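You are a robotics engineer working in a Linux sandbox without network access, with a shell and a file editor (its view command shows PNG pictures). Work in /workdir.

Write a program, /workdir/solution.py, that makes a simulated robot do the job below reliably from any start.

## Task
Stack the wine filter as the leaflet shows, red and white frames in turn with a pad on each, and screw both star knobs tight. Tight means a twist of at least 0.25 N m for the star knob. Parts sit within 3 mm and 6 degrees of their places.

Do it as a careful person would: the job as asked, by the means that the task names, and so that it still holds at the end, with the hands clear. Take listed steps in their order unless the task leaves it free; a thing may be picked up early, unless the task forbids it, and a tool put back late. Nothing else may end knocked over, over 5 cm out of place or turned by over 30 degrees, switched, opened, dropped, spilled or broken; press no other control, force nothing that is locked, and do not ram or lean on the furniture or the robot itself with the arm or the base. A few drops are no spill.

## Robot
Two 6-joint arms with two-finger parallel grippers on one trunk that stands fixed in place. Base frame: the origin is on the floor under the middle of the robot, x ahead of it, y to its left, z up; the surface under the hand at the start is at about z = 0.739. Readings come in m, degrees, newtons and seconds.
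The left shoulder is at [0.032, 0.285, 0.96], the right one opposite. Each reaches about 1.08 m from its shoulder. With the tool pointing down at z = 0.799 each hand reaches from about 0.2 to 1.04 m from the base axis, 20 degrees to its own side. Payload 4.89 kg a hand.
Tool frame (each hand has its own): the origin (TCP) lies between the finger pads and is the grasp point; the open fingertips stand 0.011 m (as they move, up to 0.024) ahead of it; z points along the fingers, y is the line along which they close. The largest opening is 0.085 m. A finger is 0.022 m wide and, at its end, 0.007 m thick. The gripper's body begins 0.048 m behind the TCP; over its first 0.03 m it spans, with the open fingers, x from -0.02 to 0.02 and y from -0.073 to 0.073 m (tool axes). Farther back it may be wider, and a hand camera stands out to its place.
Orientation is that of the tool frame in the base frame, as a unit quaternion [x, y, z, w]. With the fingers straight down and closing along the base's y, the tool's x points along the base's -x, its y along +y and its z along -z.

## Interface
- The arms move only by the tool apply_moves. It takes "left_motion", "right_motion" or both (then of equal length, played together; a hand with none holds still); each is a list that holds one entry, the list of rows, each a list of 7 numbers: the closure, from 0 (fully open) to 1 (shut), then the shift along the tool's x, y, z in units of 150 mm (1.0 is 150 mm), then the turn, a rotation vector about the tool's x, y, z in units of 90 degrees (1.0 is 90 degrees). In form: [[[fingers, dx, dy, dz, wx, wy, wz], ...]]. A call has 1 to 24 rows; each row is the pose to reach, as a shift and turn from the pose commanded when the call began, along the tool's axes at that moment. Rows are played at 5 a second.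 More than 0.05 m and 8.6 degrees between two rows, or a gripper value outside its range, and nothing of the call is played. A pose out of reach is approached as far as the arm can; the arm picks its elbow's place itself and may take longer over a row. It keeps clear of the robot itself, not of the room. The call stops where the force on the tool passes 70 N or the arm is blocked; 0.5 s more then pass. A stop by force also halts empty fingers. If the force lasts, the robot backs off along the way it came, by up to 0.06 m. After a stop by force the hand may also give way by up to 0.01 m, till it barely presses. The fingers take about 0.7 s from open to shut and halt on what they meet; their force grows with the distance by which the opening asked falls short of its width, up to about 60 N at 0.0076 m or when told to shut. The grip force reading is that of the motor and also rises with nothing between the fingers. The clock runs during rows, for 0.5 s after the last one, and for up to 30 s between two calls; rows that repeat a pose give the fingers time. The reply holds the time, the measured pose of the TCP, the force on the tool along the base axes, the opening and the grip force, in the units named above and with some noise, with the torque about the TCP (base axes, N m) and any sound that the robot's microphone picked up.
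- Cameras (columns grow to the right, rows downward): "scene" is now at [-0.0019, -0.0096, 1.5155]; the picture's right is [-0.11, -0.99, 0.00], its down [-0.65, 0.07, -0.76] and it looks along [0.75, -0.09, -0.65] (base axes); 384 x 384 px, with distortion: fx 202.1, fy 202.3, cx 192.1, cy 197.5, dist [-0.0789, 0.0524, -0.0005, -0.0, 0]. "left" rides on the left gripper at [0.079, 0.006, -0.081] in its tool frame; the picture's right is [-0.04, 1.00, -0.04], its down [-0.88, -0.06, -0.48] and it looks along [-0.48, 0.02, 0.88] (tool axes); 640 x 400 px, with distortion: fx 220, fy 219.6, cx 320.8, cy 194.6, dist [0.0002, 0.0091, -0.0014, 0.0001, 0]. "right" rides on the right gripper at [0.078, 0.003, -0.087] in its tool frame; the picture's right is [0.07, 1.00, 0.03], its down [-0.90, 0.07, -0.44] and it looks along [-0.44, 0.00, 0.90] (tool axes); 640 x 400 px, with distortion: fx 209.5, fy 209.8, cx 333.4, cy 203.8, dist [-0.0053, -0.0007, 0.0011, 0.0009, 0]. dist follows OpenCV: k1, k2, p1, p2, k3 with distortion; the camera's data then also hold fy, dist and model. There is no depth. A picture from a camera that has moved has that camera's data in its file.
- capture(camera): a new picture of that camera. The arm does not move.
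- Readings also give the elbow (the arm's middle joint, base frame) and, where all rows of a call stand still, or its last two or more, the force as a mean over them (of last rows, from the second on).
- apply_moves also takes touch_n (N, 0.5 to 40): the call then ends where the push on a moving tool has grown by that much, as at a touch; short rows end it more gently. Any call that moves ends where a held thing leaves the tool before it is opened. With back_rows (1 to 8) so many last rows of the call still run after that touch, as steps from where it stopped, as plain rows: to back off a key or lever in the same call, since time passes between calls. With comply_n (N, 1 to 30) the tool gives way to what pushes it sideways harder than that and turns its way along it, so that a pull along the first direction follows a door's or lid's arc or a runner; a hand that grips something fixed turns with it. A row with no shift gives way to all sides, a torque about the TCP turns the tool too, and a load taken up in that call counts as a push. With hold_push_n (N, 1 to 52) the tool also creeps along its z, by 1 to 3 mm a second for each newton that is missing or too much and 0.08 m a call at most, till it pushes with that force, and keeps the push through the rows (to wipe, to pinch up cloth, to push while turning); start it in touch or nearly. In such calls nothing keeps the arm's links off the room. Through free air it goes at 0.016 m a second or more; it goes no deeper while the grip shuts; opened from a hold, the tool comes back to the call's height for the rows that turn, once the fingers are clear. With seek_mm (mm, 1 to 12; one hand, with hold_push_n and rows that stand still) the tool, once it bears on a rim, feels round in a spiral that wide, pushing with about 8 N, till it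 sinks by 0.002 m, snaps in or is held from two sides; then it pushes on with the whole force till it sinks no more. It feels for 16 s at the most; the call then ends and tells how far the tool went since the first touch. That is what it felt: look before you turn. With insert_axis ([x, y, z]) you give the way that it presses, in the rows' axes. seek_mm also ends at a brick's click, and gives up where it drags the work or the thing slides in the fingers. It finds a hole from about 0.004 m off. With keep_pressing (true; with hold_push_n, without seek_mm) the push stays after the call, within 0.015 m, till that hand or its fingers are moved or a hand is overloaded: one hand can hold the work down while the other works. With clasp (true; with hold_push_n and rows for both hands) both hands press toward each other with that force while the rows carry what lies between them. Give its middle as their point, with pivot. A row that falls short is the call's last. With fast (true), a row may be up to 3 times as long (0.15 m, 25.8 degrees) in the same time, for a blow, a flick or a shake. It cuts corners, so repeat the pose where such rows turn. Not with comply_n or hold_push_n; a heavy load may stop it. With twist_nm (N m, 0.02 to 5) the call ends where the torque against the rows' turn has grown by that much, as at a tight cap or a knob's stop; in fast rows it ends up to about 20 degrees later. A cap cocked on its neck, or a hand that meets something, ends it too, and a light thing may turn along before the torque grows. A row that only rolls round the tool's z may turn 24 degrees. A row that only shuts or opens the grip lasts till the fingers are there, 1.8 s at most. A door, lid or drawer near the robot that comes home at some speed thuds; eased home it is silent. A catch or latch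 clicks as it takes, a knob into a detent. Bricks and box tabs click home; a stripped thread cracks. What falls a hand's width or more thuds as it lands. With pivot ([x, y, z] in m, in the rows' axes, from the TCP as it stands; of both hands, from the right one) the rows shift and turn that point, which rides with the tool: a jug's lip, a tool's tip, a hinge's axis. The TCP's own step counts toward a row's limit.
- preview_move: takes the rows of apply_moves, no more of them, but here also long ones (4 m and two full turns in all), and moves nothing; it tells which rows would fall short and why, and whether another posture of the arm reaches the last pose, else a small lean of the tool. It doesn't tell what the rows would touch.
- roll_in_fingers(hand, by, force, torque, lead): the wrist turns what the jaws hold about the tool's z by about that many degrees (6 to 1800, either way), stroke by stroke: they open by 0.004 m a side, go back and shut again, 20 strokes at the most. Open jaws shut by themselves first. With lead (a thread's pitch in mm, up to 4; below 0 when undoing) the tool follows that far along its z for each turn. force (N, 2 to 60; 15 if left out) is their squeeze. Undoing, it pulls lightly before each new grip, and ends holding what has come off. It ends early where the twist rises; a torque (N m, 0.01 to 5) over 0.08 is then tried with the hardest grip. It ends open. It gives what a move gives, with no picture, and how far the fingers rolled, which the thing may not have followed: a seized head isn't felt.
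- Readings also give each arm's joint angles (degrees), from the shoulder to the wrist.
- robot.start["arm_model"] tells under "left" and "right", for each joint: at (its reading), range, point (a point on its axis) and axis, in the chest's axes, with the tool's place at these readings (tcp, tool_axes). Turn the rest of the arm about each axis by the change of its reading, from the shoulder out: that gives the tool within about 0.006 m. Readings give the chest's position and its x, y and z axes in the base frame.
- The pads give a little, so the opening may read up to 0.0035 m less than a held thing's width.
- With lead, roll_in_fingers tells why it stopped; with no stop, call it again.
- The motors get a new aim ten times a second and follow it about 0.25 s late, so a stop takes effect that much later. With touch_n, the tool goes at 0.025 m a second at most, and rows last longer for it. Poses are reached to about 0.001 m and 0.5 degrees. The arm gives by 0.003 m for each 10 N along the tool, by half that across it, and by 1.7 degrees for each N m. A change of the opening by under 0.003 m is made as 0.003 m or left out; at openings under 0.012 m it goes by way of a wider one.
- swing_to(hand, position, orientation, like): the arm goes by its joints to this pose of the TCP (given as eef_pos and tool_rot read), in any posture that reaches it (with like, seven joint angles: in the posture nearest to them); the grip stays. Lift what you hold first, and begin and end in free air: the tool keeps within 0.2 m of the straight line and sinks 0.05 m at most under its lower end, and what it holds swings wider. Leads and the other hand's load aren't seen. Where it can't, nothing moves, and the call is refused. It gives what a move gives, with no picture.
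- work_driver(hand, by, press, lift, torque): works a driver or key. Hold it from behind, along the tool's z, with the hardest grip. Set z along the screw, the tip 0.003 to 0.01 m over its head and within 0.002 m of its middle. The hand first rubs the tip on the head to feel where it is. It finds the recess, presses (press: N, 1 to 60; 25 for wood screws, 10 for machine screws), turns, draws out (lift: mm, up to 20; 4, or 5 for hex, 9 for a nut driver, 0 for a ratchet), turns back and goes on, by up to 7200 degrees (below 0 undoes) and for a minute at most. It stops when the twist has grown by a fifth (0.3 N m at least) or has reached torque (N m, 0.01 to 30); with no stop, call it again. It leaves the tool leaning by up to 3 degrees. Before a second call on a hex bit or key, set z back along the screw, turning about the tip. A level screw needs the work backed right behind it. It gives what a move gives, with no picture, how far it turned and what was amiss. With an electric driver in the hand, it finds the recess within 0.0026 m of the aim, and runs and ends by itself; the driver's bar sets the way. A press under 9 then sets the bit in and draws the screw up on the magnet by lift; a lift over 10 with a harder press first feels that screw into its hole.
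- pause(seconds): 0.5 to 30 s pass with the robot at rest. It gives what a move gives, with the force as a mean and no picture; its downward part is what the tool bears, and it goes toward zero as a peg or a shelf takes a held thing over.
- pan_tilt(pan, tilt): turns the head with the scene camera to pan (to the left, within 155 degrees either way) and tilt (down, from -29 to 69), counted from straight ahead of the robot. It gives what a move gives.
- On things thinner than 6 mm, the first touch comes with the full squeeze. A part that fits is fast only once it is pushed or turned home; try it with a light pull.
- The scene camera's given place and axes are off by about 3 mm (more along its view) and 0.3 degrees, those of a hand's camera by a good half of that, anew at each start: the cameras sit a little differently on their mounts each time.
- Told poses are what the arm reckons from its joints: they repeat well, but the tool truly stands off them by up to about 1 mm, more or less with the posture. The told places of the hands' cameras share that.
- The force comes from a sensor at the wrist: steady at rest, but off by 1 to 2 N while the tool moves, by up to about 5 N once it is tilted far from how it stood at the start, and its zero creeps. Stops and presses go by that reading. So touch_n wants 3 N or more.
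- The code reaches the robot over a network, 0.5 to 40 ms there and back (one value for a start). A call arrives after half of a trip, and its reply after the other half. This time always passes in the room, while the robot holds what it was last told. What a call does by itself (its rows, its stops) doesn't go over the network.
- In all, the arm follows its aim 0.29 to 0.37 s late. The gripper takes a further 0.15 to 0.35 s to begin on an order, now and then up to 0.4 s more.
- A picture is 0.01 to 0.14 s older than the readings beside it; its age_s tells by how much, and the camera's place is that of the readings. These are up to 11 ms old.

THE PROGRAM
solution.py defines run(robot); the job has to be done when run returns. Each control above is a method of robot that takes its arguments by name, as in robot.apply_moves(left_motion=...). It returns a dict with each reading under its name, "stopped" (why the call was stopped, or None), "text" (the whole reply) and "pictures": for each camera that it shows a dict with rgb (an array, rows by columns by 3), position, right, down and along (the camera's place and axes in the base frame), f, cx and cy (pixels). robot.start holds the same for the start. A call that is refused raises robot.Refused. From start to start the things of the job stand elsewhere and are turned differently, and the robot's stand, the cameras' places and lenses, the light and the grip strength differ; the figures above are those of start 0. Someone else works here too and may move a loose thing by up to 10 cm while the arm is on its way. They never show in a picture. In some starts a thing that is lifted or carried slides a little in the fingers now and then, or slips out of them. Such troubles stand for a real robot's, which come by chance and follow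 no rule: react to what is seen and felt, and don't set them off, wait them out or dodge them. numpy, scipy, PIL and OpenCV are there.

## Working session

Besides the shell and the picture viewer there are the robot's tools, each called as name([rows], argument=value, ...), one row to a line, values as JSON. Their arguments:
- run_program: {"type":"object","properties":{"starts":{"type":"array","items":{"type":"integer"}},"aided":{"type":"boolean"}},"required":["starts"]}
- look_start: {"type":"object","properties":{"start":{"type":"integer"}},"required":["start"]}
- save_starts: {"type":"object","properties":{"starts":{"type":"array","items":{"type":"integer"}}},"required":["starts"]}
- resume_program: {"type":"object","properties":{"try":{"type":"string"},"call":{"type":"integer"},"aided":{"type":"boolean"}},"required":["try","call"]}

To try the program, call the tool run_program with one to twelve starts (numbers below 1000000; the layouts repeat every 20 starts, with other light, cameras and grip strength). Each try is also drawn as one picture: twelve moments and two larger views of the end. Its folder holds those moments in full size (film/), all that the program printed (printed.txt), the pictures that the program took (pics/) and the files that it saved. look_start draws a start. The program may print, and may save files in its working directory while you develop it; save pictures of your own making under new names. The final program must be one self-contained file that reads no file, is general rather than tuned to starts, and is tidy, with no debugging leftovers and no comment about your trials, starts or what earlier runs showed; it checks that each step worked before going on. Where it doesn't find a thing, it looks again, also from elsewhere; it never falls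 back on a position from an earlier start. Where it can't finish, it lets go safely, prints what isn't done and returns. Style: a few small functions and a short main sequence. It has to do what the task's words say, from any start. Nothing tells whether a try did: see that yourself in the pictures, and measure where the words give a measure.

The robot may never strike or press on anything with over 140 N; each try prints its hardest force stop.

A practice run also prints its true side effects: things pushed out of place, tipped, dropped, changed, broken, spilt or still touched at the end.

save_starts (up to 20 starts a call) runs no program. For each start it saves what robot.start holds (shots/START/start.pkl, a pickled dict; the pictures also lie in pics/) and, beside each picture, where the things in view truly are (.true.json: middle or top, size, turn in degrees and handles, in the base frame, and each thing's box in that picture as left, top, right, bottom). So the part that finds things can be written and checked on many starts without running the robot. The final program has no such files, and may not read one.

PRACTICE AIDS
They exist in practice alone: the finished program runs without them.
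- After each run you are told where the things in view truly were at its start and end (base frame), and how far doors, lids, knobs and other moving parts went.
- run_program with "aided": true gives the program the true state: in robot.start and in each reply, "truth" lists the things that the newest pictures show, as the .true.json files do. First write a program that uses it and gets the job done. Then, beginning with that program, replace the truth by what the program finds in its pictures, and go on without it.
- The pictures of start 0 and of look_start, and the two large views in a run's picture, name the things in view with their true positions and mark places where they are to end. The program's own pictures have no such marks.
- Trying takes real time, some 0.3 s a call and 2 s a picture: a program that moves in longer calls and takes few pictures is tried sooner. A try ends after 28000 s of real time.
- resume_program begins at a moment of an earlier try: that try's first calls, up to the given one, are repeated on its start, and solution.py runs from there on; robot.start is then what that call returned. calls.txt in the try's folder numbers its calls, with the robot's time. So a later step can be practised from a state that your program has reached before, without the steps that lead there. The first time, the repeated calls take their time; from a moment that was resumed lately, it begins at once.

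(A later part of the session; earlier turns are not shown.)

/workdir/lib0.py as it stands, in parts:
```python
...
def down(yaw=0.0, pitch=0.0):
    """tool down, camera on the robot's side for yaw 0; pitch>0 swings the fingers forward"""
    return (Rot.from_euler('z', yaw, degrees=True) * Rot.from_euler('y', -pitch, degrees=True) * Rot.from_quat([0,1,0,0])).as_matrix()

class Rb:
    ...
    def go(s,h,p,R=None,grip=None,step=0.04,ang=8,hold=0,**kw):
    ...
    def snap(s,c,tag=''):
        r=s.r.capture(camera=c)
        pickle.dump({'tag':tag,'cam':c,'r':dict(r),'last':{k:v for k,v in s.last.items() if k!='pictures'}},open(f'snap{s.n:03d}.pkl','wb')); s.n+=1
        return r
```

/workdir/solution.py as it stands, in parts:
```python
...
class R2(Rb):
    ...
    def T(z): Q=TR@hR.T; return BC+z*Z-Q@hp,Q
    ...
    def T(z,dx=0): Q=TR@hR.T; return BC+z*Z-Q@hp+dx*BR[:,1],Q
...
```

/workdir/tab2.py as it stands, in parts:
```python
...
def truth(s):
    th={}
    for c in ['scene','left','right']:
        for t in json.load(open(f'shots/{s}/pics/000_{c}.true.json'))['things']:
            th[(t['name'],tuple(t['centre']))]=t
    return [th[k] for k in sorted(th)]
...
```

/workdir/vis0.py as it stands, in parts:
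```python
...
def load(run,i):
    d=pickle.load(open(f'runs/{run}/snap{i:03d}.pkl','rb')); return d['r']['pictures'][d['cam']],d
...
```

View /workdir/pics/m.png

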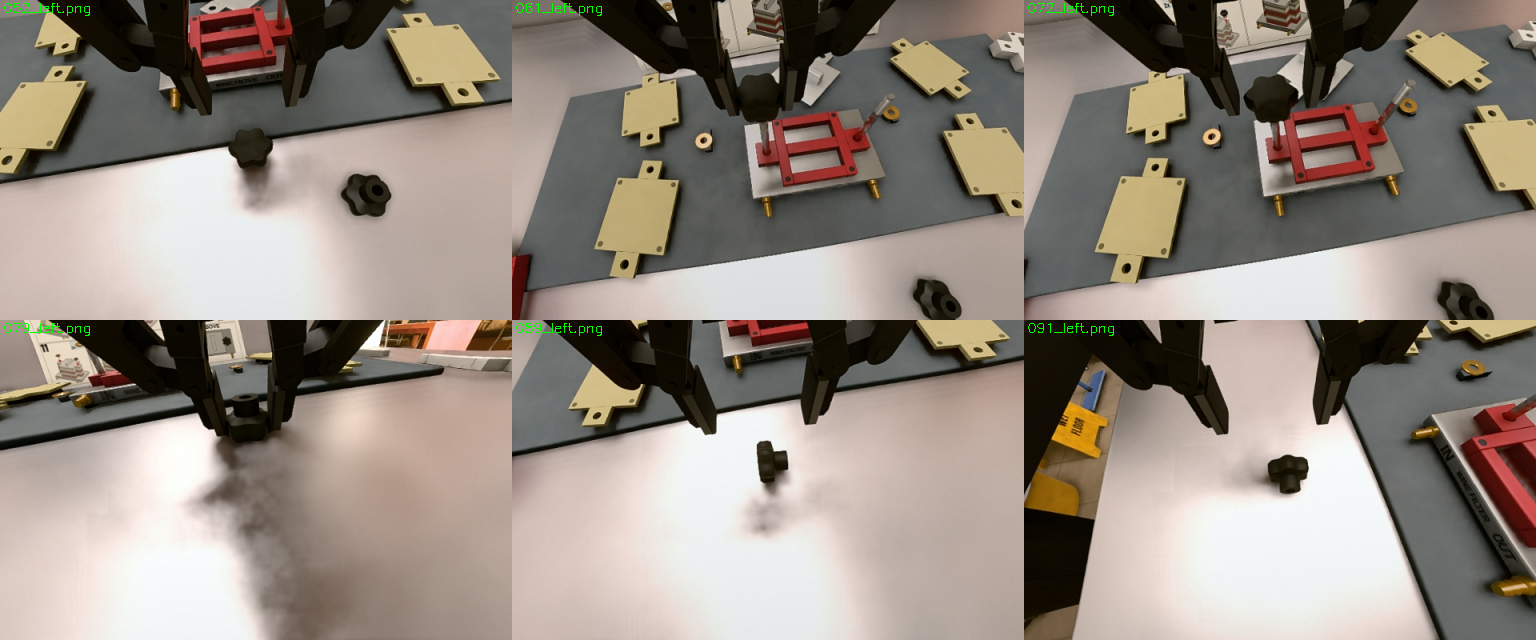

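```bash
cd /workdir
cat > ex7.py <<'E'
def stretch(h,p,R):
    sg=1 if h=='left' else -1
    W=np.array(p)-0.242*R[:,2]-[0.06,0.42*sg,0.96]
    az=np.arctan2(W[1],W[0])+sg*np.arcsin(0.127/np.hypot(*W[:2]))
    n=np.array([-np.sin(az),np.cos(az),0])
    a=np.cross(R[:,2],n); a/=np.linalg.norm(a)
    return np.linalg.norm(W-0.1*a+sg*0.127*n)
def run(robot):
    b=Rb(robot); T={}
    def note(r):
        for t in r['truth']: T[(t['name'],tuple(np.round(t['centre'],2)))]=t
    note(robot.start)
    def shot(h,p,R,tag):
        p=np.array(p,float); sh=np.array([0.06,0.42 if h=='left' else -0.42,p[2]])
        while stretch(h,p,R)>0.808 or stretch(h,[p[0],p[1],0.92],R)>0.812: p+=(sh-p)*0.01
        if p[2]<0.88: b.go(h,[p[0],p[1],0.92],R)
        b.go(h,p,R,hold=1,step=0.048); note(b.snap(h,tag))
        if p[2]<0.88: b.go(h,[p[0],p[1],0.92],R)
    for h,sg in sorted((('left',1),('right',-1)),key=lambda a:abs(robot.start[a[0]+'_eef_pos'][1])): shot(h,[0.70,0.17*sg,0.97],down(),'find')
    B=[t for t in T.values() if t['name']=='filter base'][0]; yaw=B['yaw']+90
    Rb_=Rot.from_euler('z',yaw,degrees=True).as_matrix(); C=np.array(B['centre'])+Rb_@[0.0103,0,0]; C[2]=B['foot_top_z'][0]+0.0175
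    h,o,sg=('left','right',1) if C[1]>0 else ('right','left',-1)
    W=lambda *v:C+Rb_@np.array(v)
    for x,y in((0.1,0.33),(-0.1,0.33)): shot(o,W(x,-sg*y,0.14),down(yaw),'survey')
    b.go(o,[0.45,-0.45*sg,1.0],down())
    for x,y,z,a in((0.04,0.1,0.12,0),(0.04,-0.1,0.12,0),(0,0.02,0.12,90),(0.04,0,0.2,0),(0,-0.02,0.12,-90)): shot(h,W(x,y,z),down(yaw+a),'cal')
    b.go(h,W(0,0,0.12),down(yaw-90),grip=1,hold=4); b.go(h,W(0,0,0.03),down(yaw-90)); b.go(h,W(0,0,0.017),down(yaw-90),step=0.0008,touch_n=3); pickle.dump(b.last[h+'_eef_pos'],open('touch.pkl','wb'))
    b.go(h,W(0,0,0.13),down(yaw-90))
    for x,y in((0.1,0),(0.1,0.33),(-0.1,0.33),(-0.1,0)): shot(h,W(x,sg*y,0.14),down(yaw),'survey')
    shot(h,W(0.12,0,0.26),down(yaw,40),'leaflet')
    for t in [t for t in T.values() if t['name'] in('star knob','pressure plate')]+[t for t in T.values() if t['name']=='washer'][:1]:
        a=yaw+(0 if t['name']!='pressure plate' else (t['yaw']-yaw)%180-90)
        R=down(a); shot(h,np.array(t['centre'])-0.03*R[:,0]+[0,0,0.125],R,t['name'])
    pickle.dump(list(T.values()),open('truth.pkl','wb'))
    if abs(C[0]-0.638)<0.003 and abs(C[1]-0.016)<0.003:
        b.go(h,[0.55,0.1,0.95],down())
        for rows in [[[0,0,0,0,0,0,0]]*2]*4+[[[0,0,0,s*i*0.02,0,0,0] for i in range(1,5)] for s in(1,1,-1,-1,1,1,-1,-1)]+[[[0,s*0.002,0,0,0,0,0]]*2 for s in(1,1,1,-1,-1,-1)]:
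            r=robot.apply_moves(**{h+'_motion':[rows]}); print(rows[-1][1:4],r[h+'_eef_pos'],r[h+'_tool_rot'])
        for i in range(3): r=robot.pause(seconds=1); print(r[h+'_eef_pos'],r[h+'_tool_rot'])
E
cat lib0.py ex7.py > solution.py
```

```text
(no output)
```

run_program(starts=[0,1,22,3,5,6,7,29,10,15,17,19], aided=true)

```text
start 0: the program ran to its end; ended at 52 s after 43 calls; force stops 0; side effects: none; picture: runs/010_start0/film.png
truly, at the start (base frame, m): red filter frame middle [0.723, 0.269, 0.754], turned -114.0 degrees; filter pad middle [0.781, 0.127, 0.76], turned -151.0 degrees; white filter frame middle [0.925, -0.407, 0.754], turned 42.0 degrees; filter pad middle [0.791, -0.292, 0.76], turned -148.0 degrees; red filter frame middle [0.986, 0.27, 0.754], turned 4.0 degrees; filter pad middle [0.938, 0.13, 0.76], turned 150.0 degrees; white filter frame middle [0.732, -0.421, 0.754], turned -14.0 degrees; filter pad middle [0.939, -0.288, 0.76], turned 14.0 degrees; pressure plate middle [0.947, -0.043, 0.761], turned 104.0 degrees; washer middle [0.871, 0.042, 0.757], turned 63.0 degrees; washer middle [0.867, -0.21, 0.757], turned 103.0 degrees; star knob middle [0.765, 0.023, 0.761], turned -85.0 degrees; star knob middle [0.676, -0.116, 0.751], turned -51.0 degrees
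truly, at the end (base frame, m): red filter frame middle [0.723, 0.269, 0.754], turned -114.0 degrees; filter pad middle [0.781, 0.127, 0.76], turned -151.0 degrees; white filter frame middle [0.925, -0.407, 0.754], turned 42.0 degrees; filter pad middle [0.791, -0.292, 0.76], turned -148.0 degrees; red filter frame middle [0.986, 0.27, 0.754], turned 4.0 degrees; filter pad middle [0.938, 0.13, 0.76], turned 150.0 degrees; filter pad middle [0.939, -0.288, 0.76], turned 14.0 degrees; pressure plate middle [0.947, -0.043, 0.761], turned 104.0 degrees; washer middle [0.871, 0.042, 0.757], turned 63.0 degrees; washer middle [0.867, -0.21, 0.757], turned 103.0 degrees; star knob middle [0.765, 0.023, 0.761], turned -85.0 degrees; star knob middle [0.676, -0.116, 0.751], turned -51.0 degrees; filter base middle [0.817, -0.083, 0.798], turned -89.0 degrees; grey plastic board middle [0.86, -0.083, 0.749], turned -89.0 degrees; wine filter leaflet middle [1.122, -0.045, 0.872], turned -86.0 degrees
STOP stopped in row 13 (right hand): the force on the tool changed by as mu

start 1: the program ran to its end; ended at 56 s after 45 calls; force stops 0; side effects: none; picture: runs/010_start1/film.png
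truly, at the start (base frame, m): red filter frame middle [0.697, 0.518, 0.753], turned -31.0 degrees; filter pad middle [0.712, 0.39, 0.758], turned -173.0 degrees; white filter frame middle [1.022, -0.13, 0.753], turned 165.0 degrees; filter pad middle [0.787, -0.034, 0.758], turned -161.0 degrees; red filter frame middle [0.915, 0.631, 0.748], turned 17.0 degrees; filter pad middle [0.88, 0.421, 0.758], turned -180.0 degrees; white filter frame middle [0.747, -0.196, 0.752], turned 16.0 degrees; filter pad middle [0.953, 0.002, 0.758], turned -149.0 degrees; pressure plate middle [0.924, 0.218, 0.76], turned 144.0 degrees; washer middle [0.82, 0.322, 0.756], turned -80.0 degrees; washer middle [0.864, 0.073, 0.756], turned -58.0 degrees; star knob middle [0.629, 0.233, 0.751], turned 160.0 degrees; star knob middle [0.687, 0.122, 0.751], turned 170.0 degrees; filter base middle [0.789, 0.186, 0.799], turned -80.0 degrees
truly, at the end (base frame, m): red filter frame middle [0.697, 0.518, 0.753], turned -31.0 degrees; filter pad middle [0.712, 0.39, 0.758], turned -173.0 degrees; white filter frame middle [1.022, -0.13, 0.753], turned 165.0 degrees; filter pad middle [0.787, -0.034, 0.758], turned -161.0 degrees; red filter frame middle [0.915, 0.631, 0.748], turned 17.0 degrees; filter pad middle [0.88, 0.421, 0.758], turned -180.0 degrees; white filter frame middle [0.747, -0.196, 0.752], turned 16.0 degrees; filter pad middle [0.953, 0.002, 0.758], turned -149.0 degrees; pressure plate middle [0.924, 0.218, 0.76], turned 144.0 degrees; washer middle [0.82, 0.322, 0.756], turned -80.0 degrees; washer middle [0.864, 0.073, 0.756], turned -58.0 degrees; star knob middle [0.629, 0.233, 0.751], turned 160.0 degrees; star knob middle [0.687, 0.122, 0.751], turned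 170.0 degrees; filter base middle [0.789, 0.186, 0.799], turned -80.0 degrees; grey plastic board middle [0.833, 0.194, 0.747], turned -80.0 degrees; wine filter leaflet middle [1.095, 0.241, 0.87], turned -80.0 degrees
STOP stopped in row 10 (left hand): the force on the tool changed by as muc

start 22: the program ran to its end; ended at 79 s after 63 calls; force stops 0; side effects: none; picture: runs/010_start22/film.png
truly, at the start (base frame, m): red filter frame middle [0.485, 0.377, 0.756], turned 16.0 degrees; filter pad middle [0.574, 0.218, 0.764], turned -5.0 degrees; white filter frame middle [0.78, -0.367, 0.756], turned 74.0 degrees; filter pad middle [0.613, -0.197, 0.764], turned 0.0 degrees; red filter frame middle [0.758, 0.373, 0.759], turned 91.0 degrees; filter pad middle [0.725, 0.233, 0.764], turned -169.0 degrees; white filter frame middle [0.569, -0.391, 0.754], turned 178.0 degrees; filter pad middle [0.765, -0.183, 0.764], turned -153.0 degrees; pressure plate middle [0.764, 0.007, 0.765], turned -43.0 degrees; washer middle [0.664, 0.149, 0.762], turned 128.0 degrees; washer middle [0.688, -0.101, 0.762], turned 87.0 degrees; star knob middle [0.519, 0.0, 0.756], turned -58.0 degrees; star knob middle [0.509, -0.079, 0.759], turned 113.0 degrees; filter base middle [0.628, 0.016, 0.804], turned -84.0 degrees; grey plastic board middle [0.67, 0.02, 0.753], turned -84.0 degrees
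truly, at the end (base frame, m): red filter frame middle [0.485, 0.377, 0.756], turned 16.0 degrees; filter pad middle [0.574, 0.218, 0.764], turned -5.0 degrees; white filter frame middle [0.78, -0.367, 0.756], turned 74.0 degrees; filter pad middle [0.613, -0.197, 0.764], turned 0.0 degrees; red filter frame middle [0.758, 0.373, 0.759], turned 91.0 degrees; filter pad middle [0.725, 0.233, 0.764], turned -169.0 degrees; white filter frame middle [0.569, -0.391, 0.754], turned 178.0 degrees; filter pad middle [0.765, -0.183, 0.764], turned -153.0 degrees; pressure plate middle [0.764, 0.007, 0.765], turned -43.0 degrees; washer middle [0.664, 0.149, 0.762], turned 128.0 degrees; washer middle [0.688, -0.101, 0.762], turned 87.0 degrees; star knob middle [0.519, 0.0, 0.756], turned -58.0 degrees; star knob middle [0.509, -0.079, 0.759], turned 113.0 degrees; filter base middle [0.628, 0.016, 0.804], turned -84.0 degrees; grey plastic board middle [0.67, 0.02, 0.753], turned -84.0 degrees; wine filter leaflet middle [0.931, 0.078, 0.876], turned -81.0 degrees
STOP stopped in row 12 (left hand): the force on the tool changed by as muc
[0, 0, 0] [0.55, 0.1003, 0.9502] [0.002, 1.0, -0.002, -0.001]
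[0, 0, 0] [0.55, 0.1003, 0.9502] [0.002, 1.0, -0.002, -0.001]
[0, 0, 0] [0.55, 0.1003, 0.9502] [0.002, 1.0, -0.002, -0.001]
[0, 0, 0] [0.55, 0.1003, 0.9502] [0.002, 1.0, -0.002, -0.001]
[0, 0, 0.08] [0.5501, 0.1002, 0.9384] [0.002, 1.0, -0.002, -0.001]
[0, 0, 0.08] [0.5498, 0.1004, 0.9264] [0.002, 1.0, -0.001, -0.001]
[0, 0, -0.08] [0.55, 0.1004, 0.9386] [0.002, 1.0, -0.002, -0.001]
[0, 0, -0.08] [0.5494, 0.1004, 0.9505] [0.002, 1.0, -0.002, -0.001]
[0, 0, 0.08] [0.55, 0.1004, 0.9384] [0.002, 1.0, -0.002, -0.001]
[0, 0, 0.08] [0.5498, 0.1007, 0.9264] [0.002, 1.0, -0.001, -0.001]
[0, 0, -0.08] [0.5498, 0.1005, 0.9389] [0.002, 1.0, -0.002, -0.001]
[0, 0, -0.08] [0.5495, 0.1005, 0.9503] [0.002, 1.0, -0.002, -0.001]
[0.002, 0, 0] [0.5496, 0.1005, 0.9502] [0.002, 1.0, -0.001, -0.001]
[0.002, 0, 0] [0.5496, 0.1005, 0.9502] [0.002, 1.0, -0.002, -0.001]
[0.002, 0, 0] [0.5496, 0.1005, 0.9502] [0.002, 1.0, -0.002, -0.001]
[-0.002, 0, 0] [0.5496, 0.1005, 0.9502] [0.002, 1.0, -0.002, -0.001]
[-0.002, 0, 0] [0.5496, 0.1005, 0.9502] [0.002, 1.0, -0.002, -0.001]
[-0.002, 0, 0] [0.5496, 0.1005, 0.9502] [0.002, 1.0, -0.002, -0.001]
[0.5496, 0.1005, 0.9502] [0.002, 1.0, -0.002, -0.001]
[0.5496, 0.1005, 0.9502] [0.002, 1.0, -0.002, -0.001]
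[0.5496, 0.1005, 0.9502] [0.002, 1.0, -0.002, -0.001]

start 3: the program ran to its end; ended at 51 s after 41 calls; force stops 0; side effects: none; picture: runs/010_start3/film.png
truly, at the start (base frame, m): red filter frame middle [0.639, 0.539, 0.752], turned -46.0 degrees; filter pad middle [0.672, 0.39, 0.758], turned -9.0 degrees; white filter frame middle [1.01, -0.156, 0.748], turned -77.0 degrees; filter pad middle [0.728, -0.027, 0.758], turned -16.0 degrees; red filter frame middle [0.822, 0.593, 0.75], turned 42.0 degrees; filter pad middle [0.824, 0.421, 0.758], turned 11.0 degrees; white filter frame middle [0.752, -0.169, 0.752], turned -164.0 degrees; filter pad middle [0.89, -0.006, 0.758], turned 12.0 degrees; pressure plate middle [0.878, 0.129, 0.759], turned -87.0 degrees; washer middle [0.773, 0.322, 0.755], turned -74.0 degrees; washer middle [0.809, 0.068, 0.755], turned -99.0 degrees; star knob middle [0.673, 0.311, 0.759], turned -144.0 degrees; star knob middle [0.669, 0.044, 0.759], turned -142.0 degrees; filter base middle [0.736, 0.19, 0.798], turned -81.0 degrees
truly, at the end (base frame, m): red filter frame middle [0.639, 0.539, 0.752], turned -46.0 degrees; filter pad middle [0.672, 0.39, 0.758], turned -9.0 degrees; white filter frame middle [1.01, -0.156, 0.748], turned -77.0 degrees; filter pad middle [0.728, -0.027, 0.758], turned -16.0 degrees; red filter frame middle [0.822, 0.593, 0.75], turned 42.0 degrees; filter pad middle [0.824, 0.421, 0.758], turned 11.0 degrees; white filter frame middle [0.752, -0.169, 0.752], turned -164.0 degrees; filter pad middle [0.89, -0.006, 0.758], turned 12.0 degrees; pressure plate middle [0.878, 0.129, 0.759], turned -87.0 degrees; washer middle [0.773, 0.322, 0.755], turned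 -74.0 degrees; washer middle [0.809, 0.068, 0.755], turned -99.0 degrees; star knob middle [0.673, 0.311, 0.759], turned -144.0 degrees; star knob middle [0.669, 0.044, 0.759], turned -142.0 degrees; filter base middle [0.736, 0.19, 0.798], turned -81.0 degrees; grey plastic board middle [0.779, 0.197, 0.746], turned -81.0 degrees; wine filter leaflet middle [1.05, 0.245, 0.87], turned -80.0 degrees
STOP stopped in row 11 (left hand): the force on the tool changed by as muc

start 5: the program ran to its end; ended at 54 s after 43 calls; force stops 0; side effects: none; picture: runs/010_start5/film.png
truly, at the start (base frame, m): red filter frame middle [0.834, 0.186, 0.757], turned -173.0 degrees; filter pad middle [0.801, 0.061, 0.762], turned -7.0 degrees; white filter frame middle [0.79, -0.555, 0.757], turned -130.0 degrees; filter pad middle [0.696, -0.377, 0.762], turned -34.0 degrees; red filter frame middle [1.064, 0.087, 0.755], turned -171.0 degrees; filter pad middle [0.958, 0.014, 0.762], turned 162.0 degrees; white filter frame middle [0.628, -0.468, 0.757], turned -9.0 degrees; filter pad middle [0.845, -0.421, 0.762], turned -37.0 degrees; pressure plate middle [0.915, -0.224, 0.764], turned -47.0 degrees; washer middle [0.866, -0.047, 0.76], turned 89.0 degrees; washer middle [0.804, -0.312, 0.76], turned 66.0 degrees; star knob middle [0.924, 0.156, 0.764], turned -141.0 degrees; star knob middle [0.657, -0.187, 0.754], turned 3.0 degrees; filter base middle [0.781, -0.169, 0.802], turned -105.0 degrees; grey plastic board middle [0.825, -0.18, 0.751], turned -105.0 degrees
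truly, at the end (base frame, m): red filter frame middle [0.834, 0.186, 0.757], turned -173.0 degrees; filter pad middle [0.801, 0.061, 0.762], turned -7.0 degrees; red filter frame middle [1.064, 0.087, 0.755], turned -171.0 degrees; filter pad middle [0.958, 0.014, 0.762], turned 162.0 degrees; white filter frame middle [0.628, -0.468, 0.757], turned -9.0 degrees; filter pad middle [0.845, -0.421, 0.762], turned -37.0 degrees; pressure plate middle [0.915, -0.224, 0.764], turned -47.0 degrees; washer middle [0.866, -0.047, 0.76], turned 89.0 degrees; washer middle [0.804, -0.312, 0.76], turned 66.0 degrees; star knob middle [0.924, 0.156, 0.764], turned -141.0 degrees; star knob middle [0.657, -0.187, 0.754], turned 3.0 degrees; filter base middle [0.782, -0.169, 0.802], turned -105.0 degrees; grey plastic board middle [0.825, -0.18, 0.751], turned -105.0 degrees; wine filter leaflet middle [1.083, -0.264, 0.874], turned -107.0 degrees
STOP stopped in row 10 (right hand): the force on the tool changed by as mu

start 6: the program ran to its end; ended at 52 s after 41 calls; force stops 0; side effects: none; picture: runs/010_start6/film.png
truly, at the start (base frame, m): red filter frame middle [0.511, 0.506, 0.758], turned -153.0 degrees; filter pad middle [0.603, 0.379, 0.765], turned 32.0 degrees; white filter frame middle [0.963, -0.133, 0.755], turned -8.0 degrees; filter pad middle [0.694, -0.057, 0.765], turned 161.0 degrees; red filter frame middle [0.778, 0.556, 0.759], turned 5.0 degrees; filter pad middle [0.758, 0.408, 0.765], turned -164.0 degrees; white filter frame middle [0.774, -0.181, 0.759], turned 28.0 degrees; filter pad middle [0.845, -0.026, 0.765], turned -2.0 degrees; pressure plate middle [0.821, 0.168, 0.765], turned -58.0 degrees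; washer middle [0.713, 0.308, 0.762], turned -72.0 degrees; washer middle [0.76, 0.043, 0.762], turned 76.0 degrees; star knob middle [0.763, 0.299, 0.765], turned -178.0 degrees; star knob middle [0.593, 0.05, 0.756], turned -93.0 degrees; filter base middle [0.682, 0.166, 0.802], turned -79.0 degrees; grey plastic board middle [0.725, 0.174, 0.753], turned -79.0 degrees; wine filter leaflet middle [0.993, 0.214, 0.876], turned -77.0 degrees
truly, at the end (base frame, m): red filter frame middle [0.511, 0.506, 0.758], turned -153.0 degrees; filter pad middle [0.603, 0.379, 0.765], turned 32.0 degrees; white filter frame middle [0.963, -0.133, 0.755], turned -8.0 degrees; filter pad middle [0.694, -0.057, 0.765], turned 161.0 degrees; red filter frame middle [0.778, 0.556, 0.759], turned 5.0 degrees; filter pad middle [0.758, 0.408, 0.765], turned -164.0 degrees; white filter frame middle [0.774, -0.181, 0.759], turned 28.0 degrees; filter pad middle [0.845, -0.026, 0.765], turned -2.0 degrees; pressure plate middle [0.821, 0.168, 0.765], turned -58.0 degrees; washer middle [0.713, 0.308, 0.762], turned -72.0 degrees; washer middle [0.76, 0.043, 0.762], turned 76.0 degrees; star knob middle [0.763, 0.299, 0.765], turned -178.0 degrees; star knob middle [0.593, 0.05, 0.756], turned -93.0 degrees; filter base middle [0.682, 0.166, 0.802], turned -79.0 degrees; grey plastic board middle [0.725, 0.174, 0.753], turned -79.0 degrees; wine filter leaflet middle [0.993, 0.214, 0.876], turned -77.0 degrees
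STOP stopped in row 14 (left hand): the force on the tool changed by as muc

start 7: the program ran to its end; ended at 51 s after 41 calls; force stops 0; side effects: none; picture: runs/010_start7/film.png
truly, at the start (base frame, m): red filter frame middle [0.623, 0.455, 0.76], turned -120.0 degrees; filter pad middle [0.64, 0.331, 0.766], turned -171.0 degrees; white filter frame middle [0.842, -0.271, 0.758], turned -72.0 degrees; filter pad middle [0.684, -0.1, 0.766], turned -176.0 degrees; red filter frame middle [0.869, 0.501, 0.757], turned 49.0 degrees; filter pad middle [0.792, 0.34, 0.766], turned -164.0 degrees; white filter frame middle [0.64, -0.248, 0.76], turned 178.0 degrees; filter pad middle [0.833, -0.091, 0.766], turned 159.0 degrees; pressure plate middle [0.844, 0.111, 0.767], turned -31.0 degrees; washer middle [0.739, 0.255, 0.763], turned 96.0 degrees; washer middle [0.762, -0.008, 0.763], turned -77.0 degrees; star knob middle [0.657, 0.235, 0.767], turned -34.0 degrees; star knob middle [0.572, 0.045, 0.758], turned 45.0 degrees; filter base middle [0.697, 0.118, 0.807], turned -85.0 degrees; grey plastic board middle [0.739, 0.122, 0.754], turned -85.0 degrees
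truly, at the end (base frame, m): red filter frame middle [0.623, 0.455, 0.76], turned -120.0 degrees; filter pad middle [0.64, 0.331, 0.766], turned -171.0 degrees; white filter frame middle [0.842, -0.271, 0.758], turned -72.0 degrees; filter pad middle [0.684, -0.1, 0.766], turned -176.0 degrees; red filter frame middle [0.869, 0.501, 0.757], turned 49.0 degrees; filter pad middle [0.792, 0.34, 0.766], turned -164.0 degrees; white filter frame middle [0.64, -0.248, 0.76], turned 178.0 degrees; filter pad middle [0.833, -0.091, 0.766], turned 159.0 degrees; pressure plate middle [0.844, 0.111, 0.767], turned -31.0 degrees; washer middle [0.739, 0.255, 0.763], turned 96.0 degrees; washer middle [0.762, -0.008, 0.763], turned -77.0 degrees; star knob middle [0.657, 0.235, 0.767], turned -34.0 degrees; star knob middle [0.572, 0.045, 0.758], turned 45.0 degrees; filter base middle [0.697, 0.118, 0.807], turned -85.0 degrees; grey plastic board middle [0.739, 0.122, 0.754], turned -85.0 degrees; wine filter leaflet middle [1.019, 0.142, 0.877], turned -85.0 degrees
STOP stopped in row 12 (left hand): the force on the tool changed by as muc

start 29: the program ran to its end; ended at 52 s after 43 calls; force stops 0; side effects: none; picture: runs/010_start29/film.png
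truly, at the start (base frame, m): red filter frame middle [0.751, 0.238, 0.751], turned 94.0 degrees; filter pad middle [0.767, 0.045, 0.759], turned -30.0 degrees; white filter frame middle [0.761, -0.565, 0.751], turned 82.0 degrees; filter pad middle [0.658, -0.366, 0.759], turned 148.0 degrees; red filter frame middle [0.976, 0.13, 0.753], turned -25.0 degrees; filter pad middle [0.922, 0.011, 0.759], turned -33.0 degrees; white filter frame middle [0.56, -0.531, 0.75], turned 111.0 degrees; filter pad middle [0.82, -0.402, 0.759], turned 161.0 degrees; pressure plate middle [0.886, -0.207, 0.76], turned 40.0 degrees; washer middle [0.833, -0.054, 0.756], turned -103.0 degrees; washer middle [0.774, -0.304, 0.756], turned -70.0 degrees; star knob middle [0.623, -0.069, 0.754], turned -111.0 degrees; star knob middle [0.641, -0.258, 0.76], turned -163.0 degrees; filter base middle [0.748, -0.166, 0.8], turned -104.0 degrees; grey plastic board middle [0.79, -0.176, 0.747], turned -104.0 degrees
truly, at the end (base frame, m): red filter frame middle [0.751, 0.238, 0.751], turned 94.0 degrees; filter pad middle [0.767, 0.045, 0.759], turned -30.0 degrees; white filter frame middle [0.761, -0.565, 0.751], turned 82.0 degrees; red filter frame middle [0.976, 0.13, 0.753], turned -25.0 degrees; filter pad middle [0.922, 0.011, 0.759], turned -33.0 degrees; white filter frame middle [0.56, -0.531, 0.75], turned 111.0 degrees; filter pad middle [0.82, -0.402, 0.759], turned 161.0 degrees; pressure plate middle [0.886, -0.207, 0.76], turned 40.0 degrees; washer middle [0.833, -0.054, 0.756], turned -103.0 degrees; washer middle [0.774, -0.304, 0.756], turned -70.0 degrees; star knob middle [0.623, -0.069, 0.754], turned -111.0 degrees; filter base middle [0.748, -0.166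, 0.8], turned -104.0 degrees; grey plastic board middle [0.79, -0.176, 0.747], turned -104.0 degrees; wine filter leaflet middle [1.067, -0.2, 0.87], turned -102.0 degrees
STOP stopped in row 11 (right hand): the force on the tool changed by as mu

start 10: the program ran to its end; ended at 51 s after 41 calls; force stops 0; side effects: none; picture: runs/010_start10/film.png
truly, at the start (base frame, m): red filter frame middle [0.585, 0.371, 0.763], turned 169.0 degrees; filter pad middle [0.606, 0.203, 0.769], turned 173.0 degrees; white filter frame middle [0.818, -0.371, 0.762], turned 146.0 degrees; filter pad middle [0.583, -0.222, 0.769], turned 30.0 degrees; red filter frame middle [0.509, -0.359, 0.764], turned -25.0 degrees; filter pad middle [0.772, 0.196, 0.769], turned -176.0 degrees; white filter frame middle [0.789, 0.331, 0.764], turned -4.0 degrees; filter pad middle [0.747, -0.235, 0.769], turned -178.0 degrees; pressure plate middle [0.781, 0.015, 0.771], turned -106.0 degrees; washer middle [0.693, 0.113, 0.767], turned -93.0 degrees; washer middle [0.678, -0.146, 0.767], turned -93.0 degrees; star knob middle [0.534, 0.028, 0.771], turned -142.0 degrees; star knob middle [0.495, -0.109, 0.761], turned -91.0 degrees; filter base middle [0.631, -0.014, 0.811], turned -93.0 degrees; grey plastic board middle [0.676, -0.016, 0.758], turned -93.0 degrees
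truly, at the end (base frame, m): red filter frame middle [0.585, 0.371, 0.763], turned 169.0 degrees; filter pad middle [0.606, 0.203, 0.769], turned 173.0 degrees; white filter frame middle [0.818, -0.371, 0.762], turned 146.0 degrees; filter pad middle [0.583, -0.222, 0.769], turned 30.0 degrees; filter pad middle [0.772, 0.196, 0.769], turned -176.0 degrees; white filter frame middle [0.789, 0.331, 0.764], turned -4.0 degrees; filter pad middle [0.747, -0.235, 0.769], turned -178.0 degrees; pressure plate middle [0.781, 0.015, 0.771], turned -106.0 degrees; washer middle [0.693, 0.113, 0.767], turned -93.0 degrees; washer middle [0.678, -0.146, 0.767], turned -93.0 degrees; star knob middle [0.534, 0.028, 0.771], turned -142.0 degrees; star knob middle [0.495, -0.109, 0.761], turned -91.0 degrees; filter base middle [0.631, -0.014, 0.811], turned -93.0 degrees; grey plastic board middle [0.676, -0.016, 0.758], turned -93.0 degrees; wine filter leaflet middle [0.943, -0.043, 0.881], turned -95.0 degrees
STOP stopped in row 12 (right hand): the force on the tool changed by as mu

start 15: the program ran to its end; ended at 53 s after 41 calls; force stops 0; side effects: none; picture: runs/010_start15/film.png
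truly, at the start (base frame, m): red filter frame middle [0.825, 0.107, 0.763], turned -171.0 degrees; filter pad middle [0.747, -0.018, 0.769], turned 0.0 degrees; white filter frame middle [0.845, -0.639, 0.763], turned 156.0 degrees; filter pad middle [0.653, -0.432, 0.769], turned 0.0 degrees; red filter frame middle [0.99, 0.026, 0.763], turned -7.0 degrees; filter pad middle [0.907, -0.061, 0.769], turned 147.0 degrees; white filter frame middle [0.638, -0.55, 0.763], turned -165.0 degrees; filter pad middle [0.818, -0.467, 0.769], turned 149.0 degrees; pressure plate middle [0.899, -0.293, 0.77], turned 61.0 degrees; washer middle [0.763, -0.376, 0.767], turned 64.0 degrees; star knob middle [0.698, -0.117, 0.77], turned 137.0 degrees; star knob middle [0.618, -0.362, 0.77], turned 108.0 degrees; filter base middle [0.737, -0.236, 0.808], turned -103.0 degrees; grey plastic board middle [0.781, -0.245, 0.758], turned -103.0 degrees
truly, at the end (base frame, m): red filter frame middle [0.825, 0.107, 0.763], turned -171.0 degrees; filter pad middle [0.747, -0.018, 0.769], turned 0.0 degrees; white filter frame middle [0.845, -0.639, 0.763], turned 156.0 degrees; filter pad middle [0.653, -0.432, 0.769], turned 0.0 degrees; red filter frame middle [0.99, 0.026, 0.763], turned -7.0 degrees; filter pad middle [0.907, -0.061, 0.769], turned 147.0 degrees; white filter frame middle [0.638, -0.55, 0.763], turned -165.0 degrees; filter pad middle [0.818, -0.467, 0.769], turned 149.0 degrees; pressure plate middle [0.899, -0.293, 0.77], turned 61.0 degrees; washer middle [0.821, -0.127, 0.767], turned -72.0 degrees; washer middle [0.763, -0.376, 0.767], turned 64.0 degrees; star knob middle [0.698, -0.117, 0.77], turned 137.0 degrees; star knob middle [0.618, -0.362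, 0.77], turned 108.0 degrees; filter base middle [0.737, -0.236, 0.808], turned -103.0 degrees; grey plastic board middle [0.781, -0.245, 0.758], turned -103.0 degrees; wine filter leaflet middle [1.048, -0.296, 0.881], turned -103.0 degrees
STOP stopped in row 13 (right hand): the force on the tool changed by as mu

start 17: the program ran to its end; ended at 54 s after 45 calls; force stops 0; side effects: none; picture: runs/010_start17/film.png
truly, at the start (base frame, m): red filter frame middle [0.66, 0.349, 0.757], turned -147.0 degrees; filter pad middle [0.713, 0.228, 0.762], turned 172.0 degrees; white filter frame middle [0.958, -0.339, 0.753], turned -128.0 degrees; filter pad middle [0.706, -0.193, 0.762], turned 166.0 degrees; red filter frame middle [0.884, 0.364, 0.757], turned -106.0 degrees; filter pad middle [0.861, 0.236, 0.762], turned -10.0 degrees; white filter frame middle [0.629, -0.337, 0.754], turned 86.0 degrees; filter pad middle [0.867, -0.194, 0.762], turned -23.0 degrees; pressure plate middle [0.877, -0.001, 0.763], turned -99.0 degrees; washer middle [0.795, 0.147, 0.76], turned 91.0 degrees; washer middle [0.794, -0.102, 0.76], turned -108.0 degrees; star knob middle [0.629, 0.063, 0.754], turned -29.0 degrees; star knob middle [0.625, -0.077, 0.754], turned 157.0 degrees; filter base middle [0.745, 0.022, 0.801], turned -90.0 degrees
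truly, at the end (base frame, m): red filter frame middle [0.66, 0.349, 0.757], turned -147.0 degrees; filter pad middle [0.713, 0.228, 0.762], turned 172.0 degrees; white filter frame middle [0.958, -0.339, 0.753], turned -128.0 degrees; filter pad middle [0.706, -0.193, 0.762], turned 166.0 degrees; red filter frame middle [0.884, 0.364, 0.757], turned -106.0 degrees; filter pad middle [0.861, 0.236, 0.762], turned -10.0 degrees; white filter frame middle [0.629, -0.337, 0.754], turned 86.0 degrees; filter pad middle [0.867, -0.194, 0.762], turned -23.0 degrees; pressure plate middle [0.877, -0.001, 0.763], turned -99.0 degrees; washer middle [0.795, 0.147, 0.76], turned 91.0 degrees; washer middle [0.794, -0.102, 0.76], turned -108.0 degrees; star knob middle [0.629, 0.063, 0.754], turned -29.0 degrees; star knob middle [0.625, -0.077, 0.754], turned 157.0 degrees; filter base middle [0.745, 0.022, 0.801], turned -90.0 degrees; grey plastic board middle [0.788, 0.022, 0.751], turned -90.0 degrees; wine filter leaflet middle [1.059, 0.014, 0.874], turned -93.0 degrees
STOP stopped in row 13 (left hand): the force on the tool changed by as muc

start 19: the program ran to its end; ended at 54 s after 43 calls; force stops 0; side effects: none; picture: runs/010_start19/film.png
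truly, at the start (base frame, m): red filter frame middle [0.685, 0.392, 0.754], turned 33.0 degrees; filter pad middle [0.686, 0.242, 0.76], turned 18.0 degrees; white filter frame middle [0.98, -0.298, 0.754], turned 148.0 degrees; filter pad middle [0.752, -0.18, 0.76], turned 7.0 degrees; red filter frame middle [0.851, 0.392, 0.754], turned 12.0 degrees; filter pad middle [0.844, 0.26, 0.76], turned -12.0 degrees; white filter frame middle [0.737, -0.33, 0.754], turned 127.0 degrees; filter pad middle [0.909, -0.152, 0.76], turned -141.0 degrees; pressure plate middle [0.925, -0.006, 0.76], turned 75.0 degrees; washer middle [0.793, 0.17, 0.757], turned -50.0 degrees; washer middle [0.829, -0.082, 0.757], turned 96.0 degrees; star knob middle [0.657, 0.153, 0.761], turned 33.0 degrees; star knob middle [0.648, -0.086, 0.751], turned -127.0 degrees; filter base middle [0.756, 0.036, 0.798], turned -81.0 degrees; grey plastic board middle [0.798, 0.042, 0.748], turned -81.0 degrees
truly, at the end (base frame, m): red filter frame middle [0.685, 0.392, 0.754], turned 33.0 degrees; filter pad middle [0.686, 0.242, 0.76], turned 18.0 degrees; white filter frame middle [0.98, -0.298, 0.754], turned 148.0 degrees; filter pad middle [0.752, -0.18, 0.76], turned 7.0 degrees; red filter frame middle [0.851, 0.392, 0.754], turned 12.0 degrees; filter pad middle [0.844, 0.26, 0.76], turned -12.0 degrees; white filter frame middle [0.737, -0.33, 0.754], turned 127.0 degrees; filter pad middle [0.909, -0.152, 0.76], turned -141.0 degrees; pressure plate middle [0.925, -0.006, 0.76], turned 75.0 degrees; washer middle [0.793, 0.17, 0.757], turned -50.0 degrees; washer middle [0.829, -0.082, 0.757], turned 96.0 degrees; star knob middle [0.657, 0.153, 0.761], turned 33.0 degrees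; star knob middle [0.648, -0.086, 0.751], turned -127.0 degrees; filter base middle [0.756, 0.036, 0.798], turned -81.0 degrees; grey plastic board middle [0.798, 0.042, 0.748], turned -81.0 degrees; wine filter leaflet middle [1.06, 0.118, 0.871], turned -83.0 degrees
STOP stopped in row 11 (left hand): the force on the tool changed by as muc
```

```bash
cd /workdir
ls -l --time-style=full-iso runs/010_start*/film.png | awk '{print $7,$9}'; python3 - <<'E'
from vis0 import *
ims=[]
for s,i in zip([0,1,22,3,5,6,7,29,10,15,17,19],[0,1,2,3,2,10,11,12,9,10,13,13]):
    c,d=load(f'010_start{s}',i); im=np.ascontiguousarray(c['rgb'][::-1,::-1,::-1]); cv2.putText(im,f"{s} {d['tag']}",(3,390),0,0.6,(0,255,0),2); ims.append(cv2.resize(im,(480,300),interpolation=cv2.INTER_AREA))
cv2.imwrite('pics/m.png',np.vstack([np.hstack(ims[i:i+4]) for i in (0,4,8)]))
E
```

```text
00:00:00.000000000 runs/010_start0/film.png
00:00:00.000000000 runs/010_start1/film.png
00:00:00.000000000 runs/010_start10/film.png
00:00:00.000000000 runs/010_start15/film.png
00:00:00.000000000 runs/010_start17/film.png
00:00:00.000000000 runs/010_start19/film.png
00:00:00.000000000 runs/010_start22/film.png
00:00:00.000000000 runs/010_start29/film.png
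00:00:00.000000000 runs/010_start3/film.png
00:00:00.000000000 runs/010_start5/film.png
00:00:00.000000000 runs/010_start6/film.png
00:00:00.000000000 runs/010_start7/film.png
```

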